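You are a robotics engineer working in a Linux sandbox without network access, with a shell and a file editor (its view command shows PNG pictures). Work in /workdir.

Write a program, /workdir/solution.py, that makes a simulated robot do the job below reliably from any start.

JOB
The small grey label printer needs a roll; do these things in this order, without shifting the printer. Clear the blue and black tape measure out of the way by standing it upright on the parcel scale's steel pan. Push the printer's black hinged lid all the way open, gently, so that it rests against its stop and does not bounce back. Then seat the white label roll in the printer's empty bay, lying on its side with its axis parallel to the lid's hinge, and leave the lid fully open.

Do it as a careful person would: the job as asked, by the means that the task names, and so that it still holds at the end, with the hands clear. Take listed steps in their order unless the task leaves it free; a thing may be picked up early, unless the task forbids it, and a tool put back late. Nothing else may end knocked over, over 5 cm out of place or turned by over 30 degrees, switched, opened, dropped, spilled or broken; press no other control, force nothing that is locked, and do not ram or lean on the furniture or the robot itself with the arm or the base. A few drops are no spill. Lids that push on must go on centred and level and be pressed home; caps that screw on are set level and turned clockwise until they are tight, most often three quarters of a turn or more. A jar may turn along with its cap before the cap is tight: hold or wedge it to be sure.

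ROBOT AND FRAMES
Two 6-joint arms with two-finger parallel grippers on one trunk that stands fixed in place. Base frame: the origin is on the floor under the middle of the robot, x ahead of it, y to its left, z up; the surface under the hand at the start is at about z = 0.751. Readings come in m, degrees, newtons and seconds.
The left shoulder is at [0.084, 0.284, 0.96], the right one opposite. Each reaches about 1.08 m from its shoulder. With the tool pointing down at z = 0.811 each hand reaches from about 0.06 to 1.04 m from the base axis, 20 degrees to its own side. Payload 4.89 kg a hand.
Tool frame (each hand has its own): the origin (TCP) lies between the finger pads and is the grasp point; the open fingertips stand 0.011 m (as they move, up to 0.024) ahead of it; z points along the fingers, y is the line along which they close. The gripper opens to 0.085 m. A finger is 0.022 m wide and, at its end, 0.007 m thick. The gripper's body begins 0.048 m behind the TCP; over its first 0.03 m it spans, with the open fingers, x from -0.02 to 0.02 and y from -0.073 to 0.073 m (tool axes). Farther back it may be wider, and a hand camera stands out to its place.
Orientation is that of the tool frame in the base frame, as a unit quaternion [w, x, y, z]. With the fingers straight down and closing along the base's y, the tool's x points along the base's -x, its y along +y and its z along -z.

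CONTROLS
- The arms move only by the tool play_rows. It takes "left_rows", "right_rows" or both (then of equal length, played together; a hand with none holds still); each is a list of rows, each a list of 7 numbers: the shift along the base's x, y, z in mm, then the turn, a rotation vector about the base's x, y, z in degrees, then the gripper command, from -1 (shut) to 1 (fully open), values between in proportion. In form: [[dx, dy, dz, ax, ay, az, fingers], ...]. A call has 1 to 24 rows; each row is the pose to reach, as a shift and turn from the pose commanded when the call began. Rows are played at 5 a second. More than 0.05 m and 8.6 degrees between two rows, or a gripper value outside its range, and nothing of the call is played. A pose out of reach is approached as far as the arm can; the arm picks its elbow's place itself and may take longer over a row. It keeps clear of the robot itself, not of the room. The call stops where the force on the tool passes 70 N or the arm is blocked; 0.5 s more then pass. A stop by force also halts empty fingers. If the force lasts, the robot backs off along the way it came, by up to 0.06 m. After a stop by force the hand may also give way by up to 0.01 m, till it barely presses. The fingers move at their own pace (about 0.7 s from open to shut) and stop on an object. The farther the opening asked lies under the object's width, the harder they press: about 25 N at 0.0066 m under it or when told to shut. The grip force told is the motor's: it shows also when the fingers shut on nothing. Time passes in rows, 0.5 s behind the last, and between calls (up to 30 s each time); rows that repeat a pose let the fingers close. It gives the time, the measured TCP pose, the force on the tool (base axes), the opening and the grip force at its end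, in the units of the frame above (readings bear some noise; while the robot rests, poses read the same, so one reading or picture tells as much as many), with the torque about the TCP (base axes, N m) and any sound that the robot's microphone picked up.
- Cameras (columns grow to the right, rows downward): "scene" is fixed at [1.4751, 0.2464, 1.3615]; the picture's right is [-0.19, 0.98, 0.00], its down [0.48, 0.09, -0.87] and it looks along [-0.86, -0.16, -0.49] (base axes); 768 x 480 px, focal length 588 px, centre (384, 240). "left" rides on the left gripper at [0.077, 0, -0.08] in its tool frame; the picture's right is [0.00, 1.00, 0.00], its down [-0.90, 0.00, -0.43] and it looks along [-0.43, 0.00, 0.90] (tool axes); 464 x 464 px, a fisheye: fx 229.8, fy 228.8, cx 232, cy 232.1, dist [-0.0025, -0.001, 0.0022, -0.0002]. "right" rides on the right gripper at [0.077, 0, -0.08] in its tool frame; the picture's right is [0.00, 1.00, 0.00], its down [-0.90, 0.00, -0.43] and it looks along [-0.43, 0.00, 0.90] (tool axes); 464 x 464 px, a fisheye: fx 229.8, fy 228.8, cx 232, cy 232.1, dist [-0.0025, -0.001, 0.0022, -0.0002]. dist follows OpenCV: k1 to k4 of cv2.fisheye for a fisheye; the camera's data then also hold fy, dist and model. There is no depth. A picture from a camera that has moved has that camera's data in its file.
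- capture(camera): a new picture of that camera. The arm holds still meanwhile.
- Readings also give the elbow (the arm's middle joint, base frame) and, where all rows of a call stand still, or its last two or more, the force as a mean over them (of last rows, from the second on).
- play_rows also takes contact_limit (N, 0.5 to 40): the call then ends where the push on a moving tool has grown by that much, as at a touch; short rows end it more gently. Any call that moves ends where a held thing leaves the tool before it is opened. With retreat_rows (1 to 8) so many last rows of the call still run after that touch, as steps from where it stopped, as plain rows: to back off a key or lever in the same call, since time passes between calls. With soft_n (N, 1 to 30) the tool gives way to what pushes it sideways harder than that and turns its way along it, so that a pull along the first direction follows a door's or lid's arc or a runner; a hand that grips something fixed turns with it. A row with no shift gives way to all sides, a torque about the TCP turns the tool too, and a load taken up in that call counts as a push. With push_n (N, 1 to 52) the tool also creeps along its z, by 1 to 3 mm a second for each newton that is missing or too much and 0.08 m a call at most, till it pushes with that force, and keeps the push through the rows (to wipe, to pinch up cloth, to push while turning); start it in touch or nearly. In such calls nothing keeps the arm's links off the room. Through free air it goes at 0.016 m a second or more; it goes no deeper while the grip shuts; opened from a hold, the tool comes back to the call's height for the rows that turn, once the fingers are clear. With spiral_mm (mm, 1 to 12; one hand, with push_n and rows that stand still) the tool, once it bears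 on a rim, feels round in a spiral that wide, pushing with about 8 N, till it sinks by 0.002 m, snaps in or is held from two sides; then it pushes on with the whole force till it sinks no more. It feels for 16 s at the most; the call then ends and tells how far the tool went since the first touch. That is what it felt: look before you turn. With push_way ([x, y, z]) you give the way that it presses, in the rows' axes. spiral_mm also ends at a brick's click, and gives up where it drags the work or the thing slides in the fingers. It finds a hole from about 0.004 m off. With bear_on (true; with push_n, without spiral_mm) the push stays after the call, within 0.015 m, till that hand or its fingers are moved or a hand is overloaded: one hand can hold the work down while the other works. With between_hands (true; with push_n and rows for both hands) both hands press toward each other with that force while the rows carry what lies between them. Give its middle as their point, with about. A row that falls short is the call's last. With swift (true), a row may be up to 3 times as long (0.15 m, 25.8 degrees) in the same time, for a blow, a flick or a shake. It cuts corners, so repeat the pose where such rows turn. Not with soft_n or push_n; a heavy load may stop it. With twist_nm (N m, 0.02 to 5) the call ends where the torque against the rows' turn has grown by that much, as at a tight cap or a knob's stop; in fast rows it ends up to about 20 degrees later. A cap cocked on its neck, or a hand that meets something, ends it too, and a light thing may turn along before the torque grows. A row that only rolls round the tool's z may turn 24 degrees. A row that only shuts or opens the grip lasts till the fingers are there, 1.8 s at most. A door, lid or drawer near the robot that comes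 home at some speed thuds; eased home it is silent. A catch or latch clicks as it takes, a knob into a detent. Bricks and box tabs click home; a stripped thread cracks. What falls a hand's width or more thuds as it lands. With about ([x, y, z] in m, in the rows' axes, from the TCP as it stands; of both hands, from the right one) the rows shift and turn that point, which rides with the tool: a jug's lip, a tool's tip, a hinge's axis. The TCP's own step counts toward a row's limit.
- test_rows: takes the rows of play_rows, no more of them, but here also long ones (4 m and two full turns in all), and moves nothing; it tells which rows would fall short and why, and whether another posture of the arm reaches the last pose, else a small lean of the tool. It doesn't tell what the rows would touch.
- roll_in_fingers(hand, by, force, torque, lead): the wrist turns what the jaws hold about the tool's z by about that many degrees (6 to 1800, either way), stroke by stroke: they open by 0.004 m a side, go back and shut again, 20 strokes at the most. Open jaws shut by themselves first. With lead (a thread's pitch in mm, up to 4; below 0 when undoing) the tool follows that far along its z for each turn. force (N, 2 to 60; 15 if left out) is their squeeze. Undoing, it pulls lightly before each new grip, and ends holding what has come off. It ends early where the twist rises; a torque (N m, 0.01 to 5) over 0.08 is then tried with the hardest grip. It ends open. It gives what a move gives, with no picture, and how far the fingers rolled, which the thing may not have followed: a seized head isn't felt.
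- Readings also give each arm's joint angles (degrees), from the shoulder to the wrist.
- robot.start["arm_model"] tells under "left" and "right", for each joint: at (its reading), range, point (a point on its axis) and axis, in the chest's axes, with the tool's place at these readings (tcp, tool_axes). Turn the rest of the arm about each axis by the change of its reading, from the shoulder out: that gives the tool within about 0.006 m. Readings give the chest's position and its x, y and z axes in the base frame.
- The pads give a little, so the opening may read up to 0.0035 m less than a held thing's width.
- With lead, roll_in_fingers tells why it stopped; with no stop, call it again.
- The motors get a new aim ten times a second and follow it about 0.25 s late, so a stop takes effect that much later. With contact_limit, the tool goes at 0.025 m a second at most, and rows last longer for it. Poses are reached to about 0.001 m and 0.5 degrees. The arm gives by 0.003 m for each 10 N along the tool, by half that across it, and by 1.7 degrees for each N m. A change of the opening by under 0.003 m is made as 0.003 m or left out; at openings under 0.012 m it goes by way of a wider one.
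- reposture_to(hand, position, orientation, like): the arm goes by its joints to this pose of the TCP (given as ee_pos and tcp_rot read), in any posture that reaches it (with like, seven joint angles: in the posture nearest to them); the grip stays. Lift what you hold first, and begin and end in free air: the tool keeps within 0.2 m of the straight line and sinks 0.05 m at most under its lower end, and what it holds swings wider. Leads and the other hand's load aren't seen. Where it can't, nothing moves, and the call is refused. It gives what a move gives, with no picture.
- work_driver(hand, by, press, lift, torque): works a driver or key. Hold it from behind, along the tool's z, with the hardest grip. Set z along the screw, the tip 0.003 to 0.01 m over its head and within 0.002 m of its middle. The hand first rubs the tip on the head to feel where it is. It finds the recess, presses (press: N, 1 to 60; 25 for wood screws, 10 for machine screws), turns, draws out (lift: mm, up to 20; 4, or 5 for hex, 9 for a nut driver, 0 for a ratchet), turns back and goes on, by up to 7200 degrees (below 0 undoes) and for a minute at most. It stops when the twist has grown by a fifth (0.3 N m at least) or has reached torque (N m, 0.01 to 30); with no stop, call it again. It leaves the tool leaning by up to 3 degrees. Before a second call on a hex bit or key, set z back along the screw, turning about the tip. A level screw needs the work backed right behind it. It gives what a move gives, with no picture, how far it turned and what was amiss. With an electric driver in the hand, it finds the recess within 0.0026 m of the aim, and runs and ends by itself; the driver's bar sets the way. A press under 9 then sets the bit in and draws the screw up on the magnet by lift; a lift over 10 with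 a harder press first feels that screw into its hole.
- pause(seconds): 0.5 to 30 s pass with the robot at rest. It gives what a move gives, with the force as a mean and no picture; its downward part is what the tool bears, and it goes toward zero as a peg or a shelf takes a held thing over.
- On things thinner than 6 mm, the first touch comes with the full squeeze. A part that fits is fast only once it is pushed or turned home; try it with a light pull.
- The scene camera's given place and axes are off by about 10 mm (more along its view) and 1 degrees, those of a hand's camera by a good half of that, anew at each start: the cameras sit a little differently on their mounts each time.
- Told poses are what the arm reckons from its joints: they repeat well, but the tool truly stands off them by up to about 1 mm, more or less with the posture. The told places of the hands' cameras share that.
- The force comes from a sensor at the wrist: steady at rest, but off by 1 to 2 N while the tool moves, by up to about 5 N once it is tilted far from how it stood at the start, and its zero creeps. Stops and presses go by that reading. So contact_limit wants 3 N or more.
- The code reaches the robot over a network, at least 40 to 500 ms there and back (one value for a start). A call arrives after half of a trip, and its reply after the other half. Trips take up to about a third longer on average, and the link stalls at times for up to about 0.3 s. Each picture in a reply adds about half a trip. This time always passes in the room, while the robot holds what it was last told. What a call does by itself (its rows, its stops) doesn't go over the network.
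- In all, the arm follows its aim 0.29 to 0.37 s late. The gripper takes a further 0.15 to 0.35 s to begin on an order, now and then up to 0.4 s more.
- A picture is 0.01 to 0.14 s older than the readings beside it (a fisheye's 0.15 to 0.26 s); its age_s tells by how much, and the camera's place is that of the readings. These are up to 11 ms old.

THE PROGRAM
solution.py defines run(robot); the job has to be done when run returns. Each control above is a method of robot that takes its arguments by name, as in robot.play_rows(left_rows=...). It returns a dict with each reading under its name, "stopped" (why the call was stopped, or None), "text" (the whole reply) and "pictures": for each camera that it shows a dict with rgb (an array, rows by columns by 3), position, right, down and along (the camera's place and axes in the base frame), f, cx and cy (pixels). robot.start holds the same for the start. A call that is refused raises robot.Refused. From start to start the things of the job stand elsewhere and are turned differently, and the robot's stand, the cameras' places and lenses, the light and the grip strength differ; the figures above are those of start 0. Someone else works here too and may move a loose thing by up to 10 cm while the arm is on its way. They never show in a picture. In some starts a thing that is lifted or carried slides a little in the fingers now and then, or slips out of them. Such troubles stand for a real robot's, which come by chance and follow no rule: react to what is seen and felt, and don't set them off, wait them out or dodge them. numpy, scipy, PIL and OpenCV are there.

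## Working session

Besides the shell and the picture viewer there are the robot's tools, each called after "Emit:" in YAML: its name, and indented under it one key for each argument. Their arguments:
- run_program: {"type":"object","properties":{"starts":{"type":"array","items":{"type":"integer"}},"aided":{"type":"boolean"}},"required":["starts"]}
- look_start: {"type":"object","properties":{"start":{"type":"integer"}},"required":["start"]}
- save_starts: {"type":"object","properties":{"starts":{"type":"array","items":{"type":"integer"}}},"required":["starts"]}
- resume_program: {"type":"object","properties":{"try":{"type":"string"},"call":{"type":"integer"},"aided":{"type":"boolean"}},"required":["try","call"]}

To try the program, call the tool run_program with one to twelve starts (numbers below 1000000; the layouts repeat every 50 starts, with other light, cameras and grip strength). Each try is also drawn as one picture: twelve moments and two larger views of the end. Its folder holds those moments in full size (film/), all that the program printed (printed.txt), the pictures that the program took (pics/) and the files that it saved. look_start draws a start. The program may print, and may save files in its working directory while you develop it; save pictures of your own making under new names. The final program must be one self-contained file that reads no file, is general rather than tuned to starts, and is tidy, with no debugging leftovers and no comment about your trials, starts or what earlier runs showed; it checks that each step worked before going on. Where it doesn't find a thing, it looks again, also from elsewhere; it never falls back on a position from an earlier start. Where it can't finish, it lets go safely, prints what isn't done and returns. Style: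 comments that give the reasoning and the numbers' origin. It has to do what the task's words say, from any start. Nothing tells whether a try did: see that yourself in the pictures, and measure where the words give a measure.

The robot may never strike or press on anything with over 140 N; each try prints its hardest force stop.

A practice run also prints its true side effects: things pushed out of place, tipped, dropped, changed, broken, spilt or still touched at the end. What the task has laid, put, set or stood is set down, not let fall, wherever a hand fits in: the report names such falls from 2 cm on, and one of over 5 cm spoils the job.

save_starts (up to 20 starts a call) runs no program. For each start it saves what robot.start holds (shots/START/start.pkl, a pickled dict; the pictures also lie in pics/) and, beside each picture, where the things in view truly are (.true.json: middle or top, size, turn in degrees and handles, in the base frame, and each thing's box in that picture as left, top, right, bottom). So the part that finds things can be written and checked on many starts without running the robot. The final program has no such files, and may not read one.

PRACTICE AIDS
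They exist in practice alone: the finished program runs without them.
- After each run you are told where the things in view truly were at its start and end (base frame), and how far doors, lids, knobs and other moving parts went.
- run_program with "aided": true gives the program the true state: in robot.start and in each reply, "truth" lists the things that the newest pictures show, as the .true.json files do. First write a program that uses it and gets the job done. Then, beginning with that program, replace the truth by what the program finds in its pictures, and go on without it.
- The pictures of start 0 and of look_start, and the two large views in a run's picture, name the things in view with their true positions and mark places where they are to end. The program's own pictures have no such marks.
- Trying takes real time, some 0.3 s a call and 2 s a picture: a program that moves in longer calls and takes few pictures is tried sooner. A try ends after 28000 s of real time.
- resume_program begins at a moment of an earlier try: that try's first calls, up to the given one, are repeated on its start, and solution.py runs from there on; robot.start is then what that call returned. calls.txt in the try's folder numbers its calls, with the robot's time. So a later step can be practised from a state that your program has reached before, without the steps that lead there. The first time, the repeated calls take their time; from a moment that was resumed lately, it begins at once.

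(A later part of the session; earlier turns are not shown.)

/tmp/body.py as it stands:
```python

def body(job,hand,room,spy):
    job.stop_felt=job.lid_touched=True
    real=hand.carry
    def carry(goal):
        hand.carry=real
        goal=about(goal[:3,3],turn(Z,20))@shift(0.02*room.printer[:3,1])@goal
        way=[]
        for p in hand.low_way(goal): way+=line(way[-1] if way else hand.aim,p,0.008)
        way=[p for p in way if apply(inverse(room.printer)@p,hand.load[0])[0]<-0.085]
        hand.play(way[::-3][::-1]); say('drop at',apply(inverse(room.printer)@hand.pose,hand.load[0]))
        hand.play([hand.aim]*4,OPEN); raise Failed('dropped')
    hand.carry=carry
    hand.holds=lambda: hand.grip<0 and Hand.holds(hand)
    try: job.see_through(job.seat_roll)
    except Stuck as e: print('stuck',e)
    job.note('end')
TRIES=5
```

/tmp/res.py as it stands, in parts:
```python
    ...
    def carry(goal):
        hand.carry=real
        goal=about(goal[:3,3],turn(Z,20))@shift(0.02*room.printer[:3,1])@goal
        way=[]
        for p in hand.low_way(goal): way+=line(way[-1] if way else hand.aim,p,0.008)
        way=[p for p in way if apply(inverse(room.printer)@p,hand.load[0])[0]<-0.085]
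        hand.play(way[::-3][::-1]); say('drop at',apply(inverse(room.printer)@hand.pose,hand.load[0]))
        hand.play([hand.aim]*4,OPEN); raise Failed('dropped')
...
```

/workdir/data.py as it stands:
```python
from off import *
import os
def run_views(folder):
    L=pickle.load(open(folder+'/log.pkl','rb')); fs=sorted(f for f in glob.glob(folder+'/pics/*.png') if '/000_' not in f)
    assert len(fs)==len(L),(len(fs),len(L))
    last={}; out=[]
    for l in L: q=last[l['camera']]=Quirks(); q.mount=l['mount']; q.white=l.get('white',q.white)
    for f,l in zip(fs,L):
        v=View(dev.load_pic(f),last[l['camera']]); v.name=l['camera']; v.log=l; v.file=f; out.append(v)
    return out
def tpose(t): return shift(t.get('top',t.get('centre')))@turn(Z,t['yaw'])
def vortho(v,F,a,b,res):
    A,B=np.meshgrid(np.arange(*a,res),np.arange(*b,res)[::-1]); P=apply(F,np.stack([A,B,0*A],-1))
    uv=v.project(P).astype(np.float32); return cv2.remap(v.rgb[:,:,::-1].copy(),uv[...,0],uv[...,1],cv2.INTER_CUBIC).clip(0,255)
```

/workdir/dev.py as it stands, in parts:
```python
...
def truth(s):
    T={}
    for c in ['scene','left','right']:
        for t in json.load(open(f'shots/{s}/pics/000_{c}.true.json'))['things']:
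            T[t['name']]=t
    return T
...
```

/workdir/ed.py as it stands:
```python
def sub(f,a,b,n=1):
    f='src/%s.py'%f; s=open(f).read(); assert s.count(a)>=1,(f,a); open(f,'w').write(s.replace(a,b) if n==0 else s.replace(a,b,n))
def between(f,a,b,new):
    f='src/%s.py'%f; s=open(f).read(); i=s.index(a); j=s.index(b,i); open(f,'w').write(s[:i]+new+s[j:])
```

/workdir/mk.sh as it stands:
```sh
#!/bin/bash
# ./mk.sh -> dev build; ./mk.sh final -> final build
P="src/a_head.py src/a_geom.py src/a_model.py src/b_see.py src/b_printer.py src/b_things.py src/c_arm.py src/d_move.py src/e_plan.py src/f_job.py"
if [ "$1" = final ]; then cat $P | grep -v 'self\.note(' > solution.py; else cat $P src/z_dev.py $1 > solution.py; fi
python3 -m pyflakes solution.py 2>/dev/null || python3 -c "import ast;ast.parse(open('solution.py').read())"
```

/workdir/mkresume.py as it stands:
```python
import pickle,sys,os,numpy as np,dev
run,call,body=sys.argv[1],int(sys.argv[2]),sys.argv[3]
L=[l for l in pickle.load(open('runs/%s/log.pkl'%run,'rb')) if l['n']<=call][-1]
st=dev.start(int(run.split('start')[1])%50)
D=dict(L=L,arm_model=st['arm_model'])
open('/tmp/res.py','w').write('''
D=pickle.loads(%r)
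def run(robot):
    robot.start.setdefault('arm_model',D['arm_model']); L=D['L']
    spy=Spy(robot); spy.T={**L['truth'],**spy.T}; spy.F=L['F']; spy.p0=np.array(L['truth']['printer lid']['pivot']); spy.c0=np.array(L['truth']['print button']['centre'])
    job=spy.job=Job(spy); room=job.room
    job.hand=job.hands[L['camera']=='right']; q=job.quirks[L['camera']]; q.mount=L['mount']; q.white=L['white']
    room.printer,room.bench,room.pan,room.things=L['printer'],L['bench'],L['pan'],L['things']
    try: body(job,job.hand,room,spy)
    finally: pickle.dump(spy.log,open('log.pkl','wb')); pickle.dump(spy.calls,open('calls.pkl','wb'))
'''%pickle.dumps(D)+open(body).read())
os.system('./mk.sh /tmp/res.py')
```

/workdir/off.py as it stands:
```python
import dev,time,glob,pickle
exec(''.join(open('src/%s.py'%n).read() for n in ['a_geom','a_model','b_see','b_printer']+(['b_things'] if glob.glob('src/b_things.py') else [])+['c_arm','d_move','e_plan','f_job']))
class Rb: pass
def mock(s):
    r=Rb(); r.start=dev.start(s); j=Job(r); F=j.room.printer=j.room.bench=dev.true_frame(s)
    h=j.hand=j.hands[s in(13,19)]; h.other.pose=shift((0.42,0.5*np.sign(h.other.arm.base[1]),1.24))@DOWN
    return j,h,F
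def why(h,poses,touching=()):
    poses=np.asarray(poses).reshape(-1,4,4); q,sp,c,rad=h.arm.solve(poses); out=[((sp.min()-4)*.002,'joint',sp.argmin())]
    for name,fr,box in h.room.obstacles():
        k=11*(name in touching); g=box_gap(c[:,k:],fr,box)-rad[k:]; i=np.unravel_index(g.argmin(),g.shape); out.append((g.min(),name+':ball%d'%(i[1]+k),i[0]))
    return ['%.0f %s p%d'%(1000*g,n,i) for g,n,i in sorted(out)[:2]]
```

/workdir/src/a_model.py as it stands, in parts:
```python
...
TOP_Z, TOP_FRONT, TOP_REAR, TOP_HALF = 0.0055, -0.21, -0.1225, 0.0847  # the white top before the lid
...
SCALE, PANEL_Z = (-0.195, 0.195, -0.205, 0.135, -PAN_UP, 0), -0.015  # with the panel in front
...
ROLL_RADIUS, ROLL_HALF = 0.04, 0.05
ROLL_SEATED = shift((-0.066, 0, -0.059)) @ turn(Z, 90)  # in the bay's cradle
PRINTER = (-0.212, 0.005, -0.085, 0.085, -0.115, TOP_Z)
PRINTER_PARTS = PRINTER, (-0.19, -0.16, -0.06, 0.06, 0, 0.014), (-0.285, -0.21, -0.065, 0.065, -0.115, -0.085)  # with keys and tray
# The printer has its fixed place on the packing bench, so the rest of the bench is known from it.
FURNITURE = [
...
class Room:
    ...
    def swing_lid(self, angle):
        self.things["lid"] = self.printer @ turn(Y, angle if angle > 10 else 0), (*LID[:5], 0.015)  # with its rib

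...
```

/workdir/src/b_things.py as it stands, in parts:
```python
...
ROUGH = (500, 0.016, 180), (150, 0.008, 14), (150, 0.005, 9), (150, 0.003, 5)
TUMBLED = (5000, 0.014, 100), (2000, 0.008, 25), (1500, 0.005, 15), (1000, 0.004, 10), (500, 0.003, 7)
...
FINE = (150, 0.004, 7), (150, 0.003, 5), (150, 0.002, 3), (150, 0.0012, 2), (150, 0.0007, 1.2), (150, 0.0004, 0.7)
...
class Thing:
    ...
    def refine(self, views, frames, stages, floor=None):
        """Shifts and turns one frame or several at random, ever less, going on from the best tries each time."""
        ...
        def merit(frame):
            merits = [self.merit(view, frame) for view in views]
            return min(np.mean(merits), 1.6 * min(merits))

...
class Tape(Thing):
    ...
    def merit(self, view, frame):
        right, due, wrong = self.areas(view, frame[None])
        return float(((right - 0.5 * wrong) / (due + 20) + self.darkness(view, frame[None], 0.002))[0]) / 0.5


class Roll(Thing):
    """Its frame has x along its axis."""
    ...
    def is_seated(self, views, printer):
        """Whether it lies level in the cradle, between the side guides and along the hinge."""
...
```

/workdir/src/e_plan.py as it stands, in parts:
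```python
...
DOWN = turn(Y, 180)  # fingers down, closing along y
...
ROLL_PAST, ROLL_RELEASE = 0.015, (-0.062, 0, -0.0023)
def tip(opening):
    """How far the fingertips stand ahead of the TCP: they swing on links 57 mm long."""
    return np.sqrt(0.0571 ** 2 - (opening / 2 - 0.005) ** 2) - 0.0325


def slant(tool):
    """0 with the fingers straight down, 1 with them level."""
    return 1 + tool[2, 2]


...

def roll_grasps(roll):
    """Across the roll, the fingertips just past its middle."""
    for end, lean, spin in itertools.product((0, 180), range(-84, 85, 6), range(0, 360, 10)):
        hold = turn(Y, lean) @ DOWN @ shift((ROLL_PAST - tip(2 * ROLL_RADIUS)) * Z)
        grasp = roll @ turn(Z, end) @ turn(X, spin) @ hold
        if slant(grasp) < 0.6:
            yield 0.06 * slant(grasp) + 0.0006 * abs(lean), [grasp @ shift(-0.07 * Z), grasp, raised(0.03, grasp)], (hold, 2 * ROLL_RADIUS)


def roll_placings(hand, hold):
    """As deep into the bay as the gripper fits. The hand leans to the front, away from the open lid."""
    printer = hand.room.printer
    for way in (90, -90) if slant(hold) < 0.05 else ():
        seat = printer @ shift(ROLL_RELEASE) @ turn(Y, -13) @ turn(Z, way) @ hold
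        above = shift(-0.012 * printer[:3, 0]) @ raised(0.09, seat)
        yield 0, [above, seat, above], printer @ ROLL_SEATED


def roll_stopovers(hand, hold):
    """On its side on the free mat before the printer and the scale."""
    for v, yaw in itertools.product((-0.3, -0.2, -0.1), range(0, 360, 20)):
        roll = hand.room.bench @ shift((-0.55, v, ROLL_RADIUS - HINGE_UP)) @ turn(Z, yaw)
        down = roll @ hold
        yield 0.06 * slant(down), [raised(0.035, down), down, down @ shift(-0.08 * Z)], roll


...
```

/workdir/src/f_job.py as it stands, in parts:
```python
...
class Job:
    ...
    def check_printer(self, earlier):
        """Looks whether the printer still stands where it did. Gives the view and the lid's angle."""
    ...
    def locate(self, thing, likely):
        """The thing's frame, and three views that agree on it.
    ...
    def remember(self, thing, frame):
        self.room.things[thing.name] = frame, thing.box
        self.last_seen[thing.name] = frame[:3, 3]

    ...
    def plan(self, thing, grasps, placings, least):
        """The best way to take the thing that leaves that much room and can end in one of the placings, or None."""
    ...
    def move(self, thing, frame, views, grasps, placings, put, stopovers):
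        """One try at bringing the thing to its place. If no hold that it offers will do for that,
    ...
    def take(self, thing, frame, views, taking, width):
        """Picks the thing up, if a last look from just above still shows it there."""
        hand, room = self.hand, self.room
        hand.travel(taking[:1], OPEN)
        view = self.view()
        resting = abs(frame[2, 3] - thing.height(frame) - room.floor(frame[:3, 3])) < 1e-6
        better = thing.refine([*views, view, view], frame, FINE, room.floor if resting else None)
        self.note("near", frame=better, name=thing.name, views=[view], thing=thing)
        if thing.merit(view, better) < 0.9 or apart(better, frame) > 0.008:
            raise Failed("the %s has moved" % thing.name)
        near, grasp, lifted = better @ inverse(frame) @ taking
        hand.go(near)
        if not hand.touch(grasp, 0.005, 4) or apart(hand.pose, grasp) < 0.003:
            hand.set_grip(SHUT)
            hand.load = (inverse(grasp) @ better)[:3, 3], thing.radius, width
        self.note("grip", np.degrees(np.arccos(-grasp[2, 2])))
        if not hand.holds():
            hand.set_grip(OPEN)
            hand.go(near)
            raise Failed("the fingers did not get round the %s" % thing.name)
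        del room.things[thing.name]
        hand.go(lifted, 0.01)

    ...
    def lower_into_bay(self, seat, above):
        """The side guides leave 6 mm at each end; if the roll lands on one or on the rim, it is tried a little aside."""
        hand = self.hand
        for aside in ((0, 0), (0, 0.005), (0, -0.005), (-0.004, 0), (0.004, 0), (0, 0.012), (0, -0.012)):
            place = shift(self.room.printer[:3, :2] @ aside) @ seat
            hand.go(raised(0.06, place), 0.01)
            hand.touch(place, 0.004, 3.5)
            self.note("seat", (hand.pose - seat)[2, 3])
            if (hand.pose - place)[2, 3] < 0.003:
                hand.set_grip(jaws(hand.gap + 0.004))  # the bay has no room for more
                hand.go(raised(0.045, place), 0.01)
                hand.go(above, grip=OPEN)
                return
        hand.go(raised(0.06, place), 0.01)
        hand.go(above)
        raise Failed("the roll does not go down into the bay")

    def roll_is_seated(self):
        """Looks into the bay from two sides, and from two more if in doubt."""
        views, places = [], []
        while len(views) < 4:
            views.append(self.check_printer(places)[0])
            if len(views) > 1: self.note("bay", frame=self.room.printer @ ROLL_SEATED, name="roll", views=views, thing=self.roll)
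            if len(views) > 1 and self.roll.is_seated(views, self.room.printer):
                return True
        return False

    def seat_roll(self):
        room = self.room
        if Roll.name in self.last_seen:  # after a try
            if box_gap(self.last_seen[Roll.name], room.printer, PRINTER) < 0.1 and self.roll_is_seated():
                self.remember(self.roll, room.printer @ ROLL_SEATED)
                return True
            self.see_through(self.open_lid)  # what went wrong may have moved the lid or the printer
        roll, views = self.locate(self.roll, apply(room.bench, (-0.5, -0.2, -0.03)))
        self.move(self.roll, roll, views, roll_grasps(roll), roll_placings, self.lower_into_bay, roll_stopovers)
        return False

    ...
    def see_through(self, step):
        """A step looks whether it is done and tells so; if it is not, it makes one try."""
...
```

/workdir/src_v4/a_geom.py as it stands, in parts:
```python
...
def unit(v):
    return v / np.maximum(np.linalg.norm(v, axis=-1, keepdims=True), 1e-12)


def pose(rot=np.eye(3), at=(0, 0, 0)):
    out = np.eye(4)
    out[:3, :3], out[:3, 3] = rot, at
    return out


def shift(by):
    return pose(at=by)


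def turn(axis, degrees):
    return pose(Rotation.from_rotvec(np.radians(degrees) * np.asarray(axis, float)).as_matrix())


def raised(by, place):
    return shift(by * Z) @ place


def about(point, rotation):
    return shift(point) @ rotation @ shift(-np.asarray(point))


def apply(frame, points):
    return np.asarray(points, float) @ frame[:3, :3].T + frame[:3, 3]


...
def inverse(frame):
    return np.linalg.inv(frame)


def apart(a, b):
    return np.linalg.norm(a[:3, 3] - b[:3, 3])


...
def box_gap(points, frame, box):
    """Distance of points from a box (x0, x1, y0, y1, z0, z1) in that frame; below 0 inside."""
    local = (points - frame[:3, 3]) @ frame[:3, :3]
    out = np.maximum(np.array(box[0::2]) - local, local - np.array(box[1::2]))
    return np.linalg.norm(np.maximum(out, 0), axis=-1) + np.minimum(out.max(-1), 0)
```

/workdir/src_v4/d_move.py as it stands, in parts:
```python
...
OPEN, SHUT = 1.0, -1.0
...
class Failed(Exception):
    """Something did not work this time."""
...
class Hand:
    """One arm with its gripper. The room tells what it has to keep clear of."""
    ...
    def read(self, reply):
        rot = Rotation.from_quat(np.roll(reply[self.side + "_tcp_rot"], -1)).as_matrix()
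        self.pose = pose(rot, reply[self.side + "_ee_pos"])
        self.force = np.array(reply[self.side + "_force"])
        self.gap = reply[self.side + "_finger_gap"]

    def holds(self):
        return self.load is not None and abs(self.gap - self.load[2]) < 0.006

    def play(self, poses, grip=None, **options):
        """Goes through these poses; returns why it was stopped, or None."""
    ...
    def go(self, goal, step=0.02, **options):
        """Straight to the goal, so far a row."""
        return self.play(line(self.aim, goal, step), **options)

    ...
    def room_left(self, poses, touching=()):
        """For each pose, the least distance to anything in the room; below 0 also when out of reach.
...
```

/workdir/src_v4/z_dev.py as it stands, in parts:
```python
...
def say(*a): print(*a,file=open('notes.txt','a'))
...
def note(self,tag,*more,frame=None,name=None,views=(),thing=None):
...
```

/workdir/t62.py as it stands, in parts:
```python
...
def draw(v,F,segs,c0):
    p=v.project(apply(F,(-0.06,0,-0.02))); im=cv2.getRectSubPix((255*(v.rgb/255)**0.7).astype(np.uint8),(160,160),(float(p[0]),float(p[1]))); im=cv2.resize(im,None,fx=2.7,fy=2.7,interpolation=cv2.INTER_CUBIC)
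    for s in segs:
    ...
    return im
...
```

View /workdir/m.png

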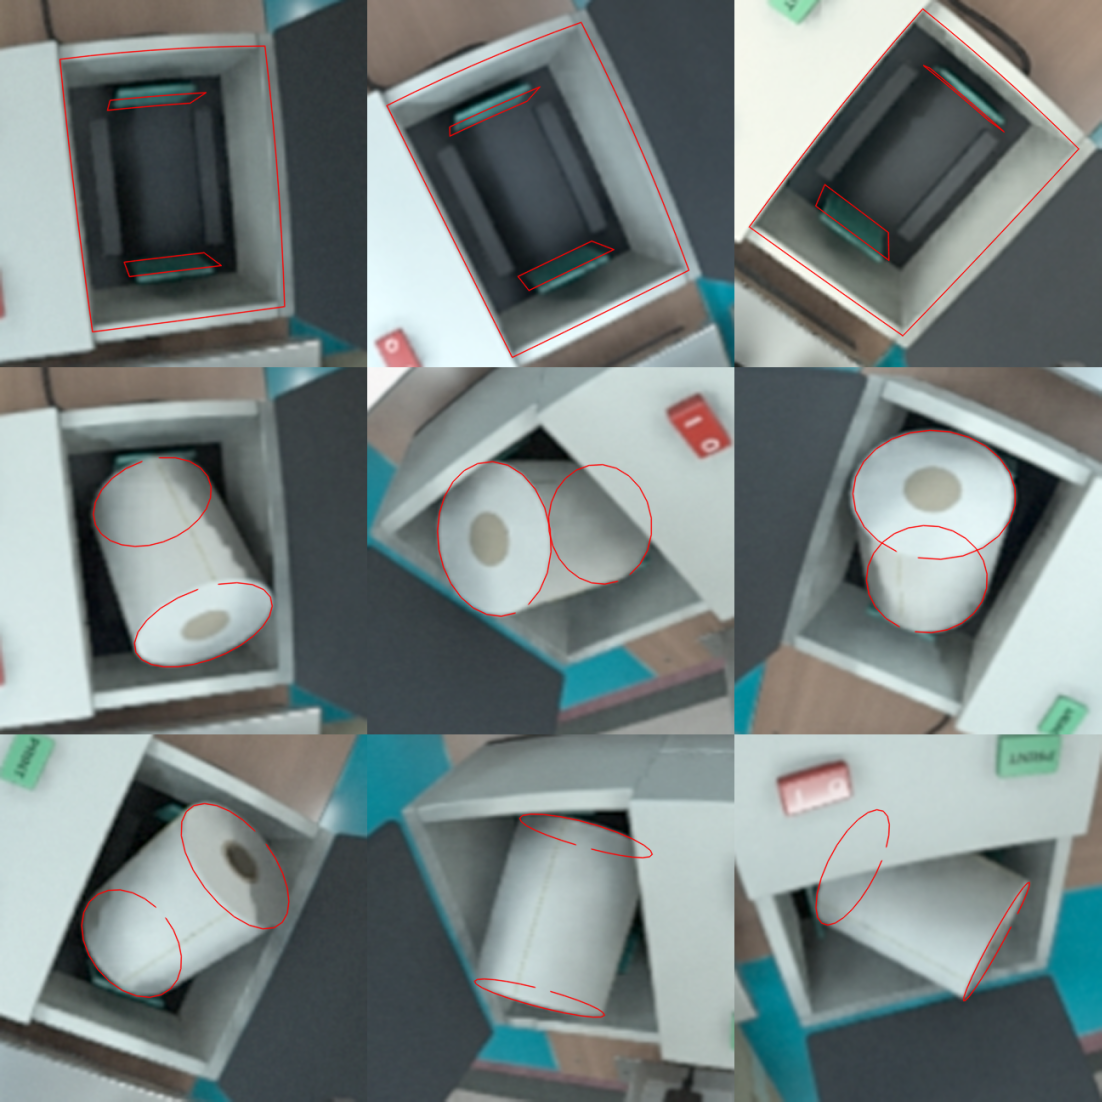

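```bash
cd /workdir && cp -r src src_v5 && grep -h " near " runs/02[6-9]*/notes.txt runs/03[0-4]*/notes.txt | sed 's/.*merit \[\([^]]*\)\].*/\1/' | sort -n | head -24 | tr '\n' ' '; python3 - <<'E'
from ed import *
between('a_model','PRINTER_PARTS =','# The printer has its fixed','''PRINTER_PARTS = [
    (-0.212, TOP_REAR, -0.085, 0.085, -0.115, TOP_Z), (-0.19, -0.16, -0.06, 0.06, 0, 0.014),  # its front and keys
    (-0.285, -0.21, -0.065, 0.065, -0.115, -0.085),  # its tray
    (TOP_REAR, 0.005, -0.085, 0.085, -0.115, -0.045),  # the bay, up to the tops of the side guides; then its walls
    (TOP_REAR, 0, -0.085, -0.077, -0.115, -0.005), (TOP_REAR, 0, 0.077, 0.085, -0.115, -0.005), (-0.008, 0.005, -0.085, 0.085, -0.115, -0.005)]
''')
between('e_plan','def roll_grasps','def roll_stopovers','''def roll_grasps(roll):
    """Across the roll, the fingertips just past its middle; if it stands or leans, also by its upper end."""
    for end, lean, spin, along in itertools.product((0, 180), range(-84, 85, 6), range(0, 360, 10), (0, 0.02, 0.032)):
        hold = shift(along * X) @ turn(Y, lean) @ DOWN @ shift((ROLL_PAST - tip(2 * ROLL_RADIUS)) * Z)
        frame = roll @ turn(Z, end) @ turn(X, spin)
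        for flip in [0] if not along else (0, 180) if frame[2, 0] > 0.3 else ():
            grasp = frame @ hold @ turn(Z, flip)
            if slant(grasp) < 0.6:
                poses = [grasp @ shift(-0.07 * Z), grasp, raised(0.03, grasp)]
                yield 0.06 * slant(grasp) + 0.0006 * abs(lean) + along, poses, (hold @ turn(Z, flip), 2 * ROLL_RADIUS)


def roll_placings(hand, hold):
    """As deep into the bay as the gripper fits, which needs a square hold on the roll's middle.

    The hand leans to the front, away from the open lid, and lines the roll up before it is over the bay.
    """
    printer = hand.room.printer
    for way in (90, -90) if slant(hold) < 0.05 and abs(hold[0, 3]) < 0.01 else ():
        seat = printer @ shift(ROLL_RELEASE) @ turn(Y, -13) @ turn(Z, way) @ hold
        before, above = (shift(back * printer[:3, 0]) @ raised(0.09, seat) for back in (-0.11, -0.012))
        yield 0, [before, seat, above], printer @ ROLL_SEATED


''')
sub('f_job','''        """The side guides leave 6 mm at each end; if the roll lands on one or on the rim, it is tried a little aside."""
        hand = self.hand
''','''        """The side guides leave under 10 mm at each end; if the roll lands on one or on the rim, it is tried a little aside."""
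        hand = self.hand
        hand.carry(above)
''')
between('f_job','    def roll_is_seated','        self.move(self.roll','''    def look_into_bay(self):
        """From two sides, and from two more if in doubt: whether the roll is seated; else its frame, if it
        has fallen in askew; and the views."""
        room, views, places = self.room, [], []
        while len(views) < 4:
            views.append(self.check_printer(places)[0])
            if len(views) > 1: self.note("bay", frame=self.room.printer @ ROLL_SEATED, name="roll", views=views, thing=self.roll)
            if len(views) > 1 and self.roll.is_seated(views, room.printer):
                return True, None, views
        roll = self.roll.refine(views, raised(0.03, room.printer @ ROLL_SEATED), TUMBLED + FINE)
        self.note("askew", frame=roll, name="roll", views=views, thing=self.roll)
        seen = np.mean([self.roll.merit(view, roll) for view in views]) > 0.8
        return False, roll if seen else None, views

    def seat_roll(self):
        room, roll = self.room, None
        if Roll.name in self.last_seen:  # after a try
            if box_gap(self.last_seen[Roll.name], room.printer, PRINTER) < 0.1:
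                seated, roll, views = self.look_into_bay()
                if seated:
                    self.remember(self.roll, room.printer @ ROLL_SEATED)
                    return True
            self.see_through(self.open_lid)  # what went wrong may have moved the lid or the printer
        if roll is None:
            roll, views = self.locate(self.roll, apply(room.bench, (-0.5, -0.2, -0.03)))
        self.remember(self.roll, roll)
''')
E
cat > t63.py <<'E'
from data import *
from multiprocessing import Pool
def one(s):
    j,h,F=mock(s); room=j.room; T=dev.truth(s); room.pan=tpose(T['scale platter']); room.things['scale']=room.pan,SCALE; room.swing_lid(100); out=[]
    for a,c in (((-0.133,0.732,-0.668),(-0.063,-0.006,-0.03)),((-0.205,-0.696,-0.688),(-0.062,0.006,-0.03)),((0.2,-0.696,-0.688),(-0.07,0.006,-0.031))):
        a=unit(np.array(a)); y=unit(np.cross(Z,a)); roll=F@pose(np.array([a,y,np.cross(a,y)]).T,c); j.remember(j.roll,roll); G=list(roll_grasps(roll)); t0=time.time()
        for least,pl in itertools.product((0.002,-0.005),(roll_placings,roll_stopovers)):
            p=j.plan(j.roll,G,pl,least)
            if p: break
        out.append((least,pl.__name__[5],why(h,p[0],['roll'])[0],(inverse(F)@p[0][1])[:3,2].round(1).tolist(),round(1000*(inverse(roll)@p[0][1])[0,3]),round(time.time()-t0)) if p else None)
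    return s,out
if __name__=='__main__':
  with Pool(2) as p:
    for l in p.imap(one,[20,4,5,7,13,19,1,2]): print(*l,flush=True)
E
python3 t63.py
```

```text
-0.05 -0.02 -0.01 0. 0. 0.08 0.17 0.62 0.7 1.19 1.26 1.29 1.41 1.48 1.49 1.49 1.5 1.51 1.52 1.58 1.58 1.59 1.6 1.6 20 [None, (-0.005, 's', '-5 printer:ball0 p1', [0.3, 0.4, -0.9], -31, 3), None]
4 [None, (-0.005, 's', '-5 printer:ball0 p1', [0.3, 0.4, -0.9], -31, 2), None]
5 [None, (-0.005, 's', '-5 printer:ball0 p1', [0.3, 0.4, -0.9], -31, 2), None]
7 [None, (-0.005, 's', '-5 printer:ball0 p1', [0.3, 0.4, -0.9], -31, 2), None]
13 [None, None, None]
19 [None, None, None]
1 [None, (-0.005, 's', '-5 printer:ball0 p1', [0.3, 0.4, -0.9], -31, 2), None]
2 [None, (-0.005, 's', '-5 printer:ball0 p1', [0.3, 0.4, -0.9], -31, 2), None]
```

```bash
cd /workdir && cat > t64.py <<'E'
from data import *
s=20
j,h,F=mock(s); room=j.room; T=dev.truth(s); room.pan=tpose(T['scale platter']); room.things['scale']=room.pan,SCALE; room.swing_lid(100); out=[]
for a,c in (((-0.133,0.732,-0.668),(-0.063,-0.006,-0.03)),((-0.205,-0.696,-0.688),(-0.062,0.006,-0.03)),((0.2,-0.696,-0.688),(-0.07,0.006,-0.031))):
    a=-unit(np.array(a)); y=unit(np.cross(Z,a)); roll=F@pose(np.array([a,y,np.cross(a,y)]).T,c)
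    for along,past in ((.032,.015),(.032,.005),(.04,.015),(.04,.005),(.047,.015)):
        P=[(l,sp,f) for l in range(0,97,6) for sp in range(-60,61,5) for f in (0,180)]
        G=np.array([roll@turn(X,sp)@shift(along*X)@turn(Y,l)@DOWN@shift((past-tip(0.08))*Z)@turn(Z,f) for l,sp,f in P])
        r=np.minimum(h.room_left(G),h.room_left(G@shift(-0.07*Z))); k=r.argmax(); print(along,past,P[k],why(h,G[k]))
    print()
E
python3 t64.py
```

```text
0.032 0.015 (48, 15, 0) ['-5 lid:ball8 p0', '-4 printer:ball5 p0']
0.032 0.005 (54, 20, 0) ['1 printer:ball5 p0', '1 lid:ball8 p0']
0.04 0.015 (36, 15, 0) ['-2 lid:ball8 p0', '-1 printer:ball1 p0']
0.04 0.005 (48, 20, 0) ['3 printer:ball4 p0', '4 lid:ball8 p0']
0.047 0.015 (42, 20, 0) ['1 lid:ball7 p0', '2 printer:ball5 p0']

0.032 0.015 (18, -10, 0) ['-5 printer:ball0 p0', '-4 printer:ball8 p0']
0.032 0.005 (24, -15, 0) ['2 printer:ball8 p0', '3 lid:ball4 p0']
0.04 0.015 (24, -15, 0) ['-2 lid:ball4 p0', '-1 printer:ball2 p0']
0.04 0.005 (18, -15, 0) ['3 lid:ball0 p0', '4 printer:ball7 p0']
0.047 0.015 (18, -20, 0) ['-2 printer:ball8 p0', '-1 lid:ball0 p0']

0.032 0.015 (30, 5, 0) ['-12 printer:ball7 p0', '-7 lamp switch:ball28 p0']
0.032 0.005 (30, 0, 0) ['-6 printer:ball1 p0', '-3 lamp switch:ball29 p0']
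0.04 0.015 (30, 5, 0) ['-10 lamp switch:ball29 p0', '-8 printer:ball1 p0']
0.04 0.005 (24, 0, 0) ['-7 printer:ball1 p0', '2 lid:ball5 p0']
0.047 0.015 (30, -5, 0) ['-9 printer:ball1 p0', '-5 lamp switch:ball30 p0']
```

```bash
cd /workdir && python3 - <<'E'
from ed import *
between('e_plan','def roll_grasps','def roll_placings','''def roll_grasps(roll):
    """Across the roll, the fingertips just past its middle. If it leans, as when it has fallen askew
    into the bay, the very tips may also take its upper end."""
    frames = [roll @ turn(Z, end) @ turn(X, spin) for end in (0, 180) for spin in range(0, 360, 5)]
    for (along, past, flip), lean in itertools.product(((0, ROLL_PAST, 0), (0.036, 0.006, 0), (0.036, 0.006, 180)), range(-84, 85, 6)):
        hold = shift(along * X) @ turn(Y, lean) @ DOWN @ shift((past - tip(2 * ROLL_RADIUS)) * Z) @ turn(Z, flip)
        for grasp in [frame @ hold for frame in frames if not along or frame[2, 0] > 0.3]:
            if slant(grasp) < 0.6:
                poses = [grasp @ shift(-0.07 * Z), grasp, raised(0.03, grasp)]
                yield 0.06 * slant(grasp) + 0.0006 * abs(lean) + 3 * along, poses, (hold, 2 * ROLL_RADIUS)


''')
sub('f_job','thing.merit(view, better) < 0.9','thing.merit(view, better) < 0.8')
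E
python3 t63.py;  python3 mkdrop.py 034_start120 85 -0.115 0 0; cat > mkdrop.py <<'E'
import sys,os
run,call,U,V,yaw=sys.argv[1:6]
open('/tmp/body.py','w').write('''
def body(job,hand,room,spy):
    job.stop_felt=job.lid_touched=True
    real=job.lower_into_bay
    def lower(seat,above):
        job.lower_into_bay=real
        goal=shift(room.printer[:3,:2]@(%s+0.074,%s))@about(above[:3,3],turn(Z,%s))@above
        hand.go(goal); say('drop at',apply(inverse(room.printer)@hand.pose,hand.load[0]))
        hand.play([hand.aim]*4,OPEN); raise Failed('dropped')
    job.lower_into_bay=lower
    hand.holds=lambda: hand.grip<0 and Hand.holds(hand)
    try: job.see_through(job.seat_roll)
    except Stuck as e: print('stuck',e)
    job.note('end')
TRIES=7
'''%(U,V,yaw))
os.system('python3 mkresume.py %s %s /tmp/body.py'%(run,call))
E
python3 mkdrop.py 034_start120 85 -0.115 -0.031 5
```

```text
20 [(0.002, 's', '2 printer:ball4 p1', [0.2, 0.2, -1.0], -41, 2), (0.002, 's', '2 lid:ball4 p1', [0.3, 0.2, -0.9], -39, 2), None]
4 [(0.002, 's', '2 printer:ball4 p1', [0.2, 0.2, -1.0], -41, 2), (-0.005, 's', '-1 printer:ball5 p1', [0.3, 0.5, -0.8], -37, 4), None]
5 [(-0.005, 's', '0 printer:ball4 p1', [0.3, -0.0, -1.0], -40, 3), (0.002, 's', '2 lid:ball4 p1', [0.3, 0.2, -0.9], -39, 2), None]
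7 [(0.002, 's', '2 printer:ball4 p1', [0.2, 0.2, -1.0], -41, 2), (0.002, 's', '2 lid:ball4 p1', [0.3, 0.2, -0.9], -39, 2), None]
13 [(0.002, 's', '2 printer:ball4 p1', [0.2, 0.2, -1.0], -41, 2), (0.002, 's', '2 printer:ball4 p1', [0.2, -0.2, -1.0], -41, 2), (-0.005, 's', '-2 printer:ball2 p1', [-0.2, -0.2, -1.0], -41, 4)]
19 [None, None, None]
1 [(0.002, 's', '2 printer:ball4 p1', [0.2, 0.2, -1.0], -41, 2), (0.002, 's', '2 lid:ball4 p1', [0.3, 0.2, -0.9], -39, 2), (-0.005, 's', '-5 printer:ball2 p1', [-0.2, 0.1, -1.0], -40, 4)]
2 [(0.002, 's', '2 printer:ball4 p1', [0.2, 0.2, -1.0], -41, 2), (0.002, 's', '2 lid:ball4 p1', [0.3, 0.2, -0.9], -39, 2), None]
```

Emit:
resume_program:
  try: "034_start120"
  call: 84
  aided: true

```text
start 120: the program ran to its end; ended at 306 s after 27 calls; force stops 0; side effects: none; picture: runs/037_start120/film.png
truly, at the start (base frame, m): tape measure middle [0.887, 0.256, 0.917], turned -84.0 degrees; scale platter top [0.828, -0.011, 0.82], turned 6.0 degrees; printer lid middle [0.886, 0.256, 0.878], turned to -0.0 degrees (shut 0.0, open 100.0); label roll middle [0.422, -0.167, 0.799], turned -1.0 degrees; bench lamp switch middle [0.49, 0.453, 1.153], turned to 8.0 degrees (shut -8.0, open 8.0); daylight lamp box middle [0.599, -0.317, 0.872], turned -84.0 degrees; short carton flap middle [0.855, -0.346, 1.056], turned to 120.0 degrees (shut 0.0, open 120.0); cleaning rag middle [0.378, 0.325, 0.761], its own corners [[0.234, 0.356, 0.76], [0.236, 0.354, 0.762], [0.488, 0.415, 0.762], [0.488, 0.417, 0.76]], 52% lying open; print button middle [0.768, 0.289, 0.886], slid to -0.0 (shut 0.0, open 0.003); daylight lamp box middle [0.611, -0.451, 0.872], turned -79.0 degrees; printer switch middle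 [0.778, 0.2, 0.887], turned to -8.0 degrees (shut -8.0, open 8.0)
truly, at the end (base frame, m): tape measure middle [0.822, -0.015, 0.854], turned -132.0 degrees; scale platter top [0.828, -0.011, 0.82], turned 6.0 degrees; printer lid middle [0.958, 0.265, 0.938], turned to 100.0 degrees (shut 0.0, open 100.0); label roll middle [0.876, 0.248, 0.842], turned 16.0 degrees; printer switch middle [0.778, 0.2, 0.887], turned to -8.0 degrees (shut -8.0, open 8.0); print button middle [0.768, 0.289, 0.886], slid to -0.0 (shut 0.0, open 0.003); label printer middle [0.804, 0.248, 0.823], turned -84.0 degrees; label printer cord middle [0.829, 0.4, 0.77]; label printer plug middle [0.803, 0.486, 0.832], turned 6.0 degrees; parcel scale middle [0.831, -0.04, 0.791], turned 6.0 degrees; long carton flap middle [0.735, -0.625, 1.061], turned to 120.0 degrees (shut 0.0, open 120.0); daylight lamp box middle [0.611, -0.451, 0.872], turned -79.0 degrees; daylight lamp box middle [0.628, -0.585, 0.872], turned -88.0 degrees; daylight lamp box middle [0.599, -0.317, 0.872], turned -84.0 degrees
truly, parts that move: printer lid turns from 0 (shut) to 100 (open) degrees: -0 at the start, -0 to 100 on the way, 100 at the end; bench lamp switch turns from -8 (shut) to 8 (open) degrees: 8 at the start, 8 to 8 on the way, 8 at the end; short carton flap turns from 0 (shut) to 120 (open) degrees: 120 at the start, 120 to 120 on the way, 120 at the end; print button slides from 0 (shut) to 3 (open) mm: -0 at the start, -0 to -0 on the way, -0 at the end; printer switch turns from -8 (shut) to 8 (open) degrees: -8 at the start, -8 to -8 on the way, -8 at the end; long carton flap turns from 0 (shut) to 120 (open) degrees: 120 at the start, 120 to 120 on the way, 120 at the end; long carton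 flap turns from 0 (shut) to 120 (open) degrees: 120 at the start, 120 to 120 on the way, 120 at the end; long carton flap turns from 0 (shut) to 120 (open) degrees: -0.2 at the start, -0.2 to -0.2 on the way, -0.2 at the end
```

```bash
cd /workdir && grep -vE "NONE|check| bay " runs/037*/notes.txt | cut -c1-170 | head -30
```

```text
#2 0s glimpse roll at [-0.569 -0.374 -0.078] up [0. 0. 1.] merit [1.92] err [-2.3 -1.  -0.5] 0.9 tilt 0
#7 0s found roll at [-0.567 -0.374 -0.078] up [0. 0. 1.] merit [1.83 1.91 1.85] err [-0.2 -0.4 -0.5] 0.2 tilt 0
#9 0s near roll at [-0.566 -0.374 -0.078] up [0. 0. 1.] merit [1.78] err [ 0.4 -0.5 -0.5] 0.5 tilt 0
#12 253s grip lid 100.0 [0. 0. 0.] [0. 0. 0.] F [-0.3  0.   2.1] gap 0.0794 12.0
drop at [-0.1155 -0.031   0.0877]
#18 287s TROUBLE the load has slipped out of the fingers lid 100.0 [0. 1. 0.] [0. 0. 0.] F [ 0.3  0.9 -0.4] gap 0.0851
#27 0s end lid 100.0 [0. 1. 0.] [0. 0. 0.] F [ 0.4  0.6 -0.1] gap 0.0851
```

```bash
cd /workdir && grep -E " bay " runs/037*/notes.txt | cut -c1-170; cat > t65.py <<'E'
exec(open('t62.py').read().split('for run in')[0])
vs=run_views('runs/037_start120')[-4:]; F=vs[0].log['printer']; S=F@ROLL_SEATED
f=R.refine(vs,raised(0.03,S),TUMBLED+FINE); g=R.refine(vs,S,ROUGH[1:]+FINE,lambda p:S[2,3]-ROLL_RADIUS)
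for q in (f,g): print((inverse(F)@q)[:3,[0,3]].T.round(3),[round(R.merit(v,q),2) for v in vs])
cv2.imwrite('m.png',cv2.resize(np.hstack([draw(v,F,[apply(f,R.rims[:24]),apply(f,R.rims[24:])],(255,0,0)) for v in vs])[:,:,::-1],None,fx=.7,fy=.7,interpolation=cv2.INTER_AREA))
E
python3 t65.py
```

```text
#23 0s bay roll at [-0.066 -0.    -0.059] up [0. 0. 1.] merit [ 0.46 -0.07] err [  8.2   6.4 -24.5] 80.3 tilt 90
#25 0s bay roll at [-0.066 -0.    -0.059] up [0. 0. 1.] merit [ 0.46 -0.07  0.39] err [  8.2   6.4 -24.5] 80.3 tilt 90
#27 0s bay roll at [-0.066 -0.    -0.059] up [0. 0. 1.] merit [ 0.46 -0.07  0.39  0.12] err [  8.2   6.4 -24.5] 80.3 tilt 90
[[ 0.023  0.017  1.   ]
 [-0.073 -0.007 -0.033]] [2.12, 0.91, 1.71, 1.13]
[[-0.088  0.996  0.   ]
 [-0.066  0.007 -0.059]] [0.39, -0.1, 0.72, 0.24]
```

View /workdir/m.png

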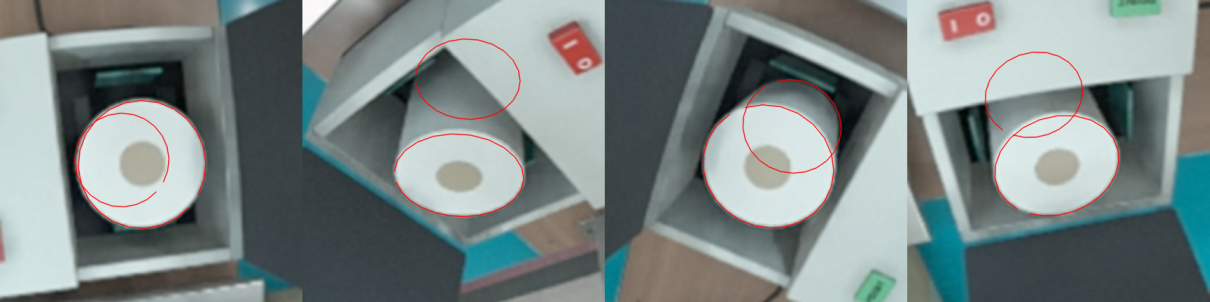

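```bash
cd /workdir && cat > t66.py <<'E'
from data import *
from multiprocessing import Pool
R=Roll()
def one(run):
    try: V=run_views(run)
    except Exception: return []
    N=[int(l.split()[0][1:]) for l in open(run+'/notes.txt') if ' check ' in l]; G={0:[],1:[],2:[]}; out=[]
    for n in N:
        v=[v for v in V if v.log['n']<=n][-1]; T=v.log['truth']; F=v.log['printer']; S=F@ROLL_SEATED
        d=np.linalg.norm(T['label roll']['centre']-S[:3,3]) if 'label roll' in T else 1
        if T['printer lid']['now']>90: G[1 if d<0.012 else 2 if d<0.06 else 0].append(v)
    for k,vs in G.items():
        if not vs: continue
        vs=vs[:3]; S=vs[0].log['printer']@ROLL_SEATED
        m=lambda f:np.mean([R.merit(v,f) for v in vs])
        f=R.refine(vs,raised(0.03,S),TUMBLED+FINE); g=max(m(S@shift(x*X)) for x in np.linspace(-0.008,0.008,9)); g2=R.refine(vs,S,FINE,lambda p:S[2,3]-ROLL_RADIUS)
        out.append((k,m(f),g,m(g2),m(g2)/m(f),apart(f,S),apart(g2,S)))
    return out
if __name__=='__main__':
    with Pool(2) as p: O=sum(p.map(one,[r for r in sorted(glob.glob('runs/02[2-9]*')+glob.glob('runs/03*')) if os.path.exists(r+'/notes.txt')]),[])
    for s in (0,1,2):
        A=np.array([o[1:] for o in O if o[0]==s]); print(s,len(A)); print(np.percentile(A,[0,5,25,50,75,95,100],axis=0).round(3).T)
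E
python3 t66.py
```

```text
0 59
[[ 0.564  0.602  0.703  0.749  0.777  0.835  0.979]
 [-0.4   -0.379 -0.217 -0.041  0.105  0.487  0.568]
 [ 0.095  0.181  0.546  0.584  0.614  0.698  0.731]
 [ 0.159  0.285  0.706  0.772  0.833  0.938  1.024]
 [ 0.059  0.062  0.069  0.073  0.075  0.08   0.085]
 [ 0.008  0.009  0.01   0.01   0.012  0.017  0.022]]
1 59
[[0.542 0.595 1.17  1.366 1.503 1.633 1.842]
 [0.555 0.866 1.119 1.255 1.377 1.565 1.774]
 [0.635 0.904 1.152 1.289 1.448 1.58  1.789]
 [0.814 0.894 0.94  0.965 0.98  1.579 1.839]
 [0.001 0.003 0.004 0.005 0.006 0.044 0.072]
 [0.    0.001 0.002 0.003 0.004 0.005 0.006]]
2 3
[[1.081 1.114 1.244 1.407 1.494 1.563 1.581]
 [0.169 0.185 0.249 0.328 0.39  0.439 0.452]
 [0.382 0.388 0.412 0.442 0.575 0.682 0.708]
 [0.241 0.258 0.325 0.408 0.456 0.494 0.503]
 [0.028 0.028 0.029 0.03  0.03  0.03  0.03 ]
 [0.004 0.004 0.005 0.006 0.007 0.008 0.008]]
```

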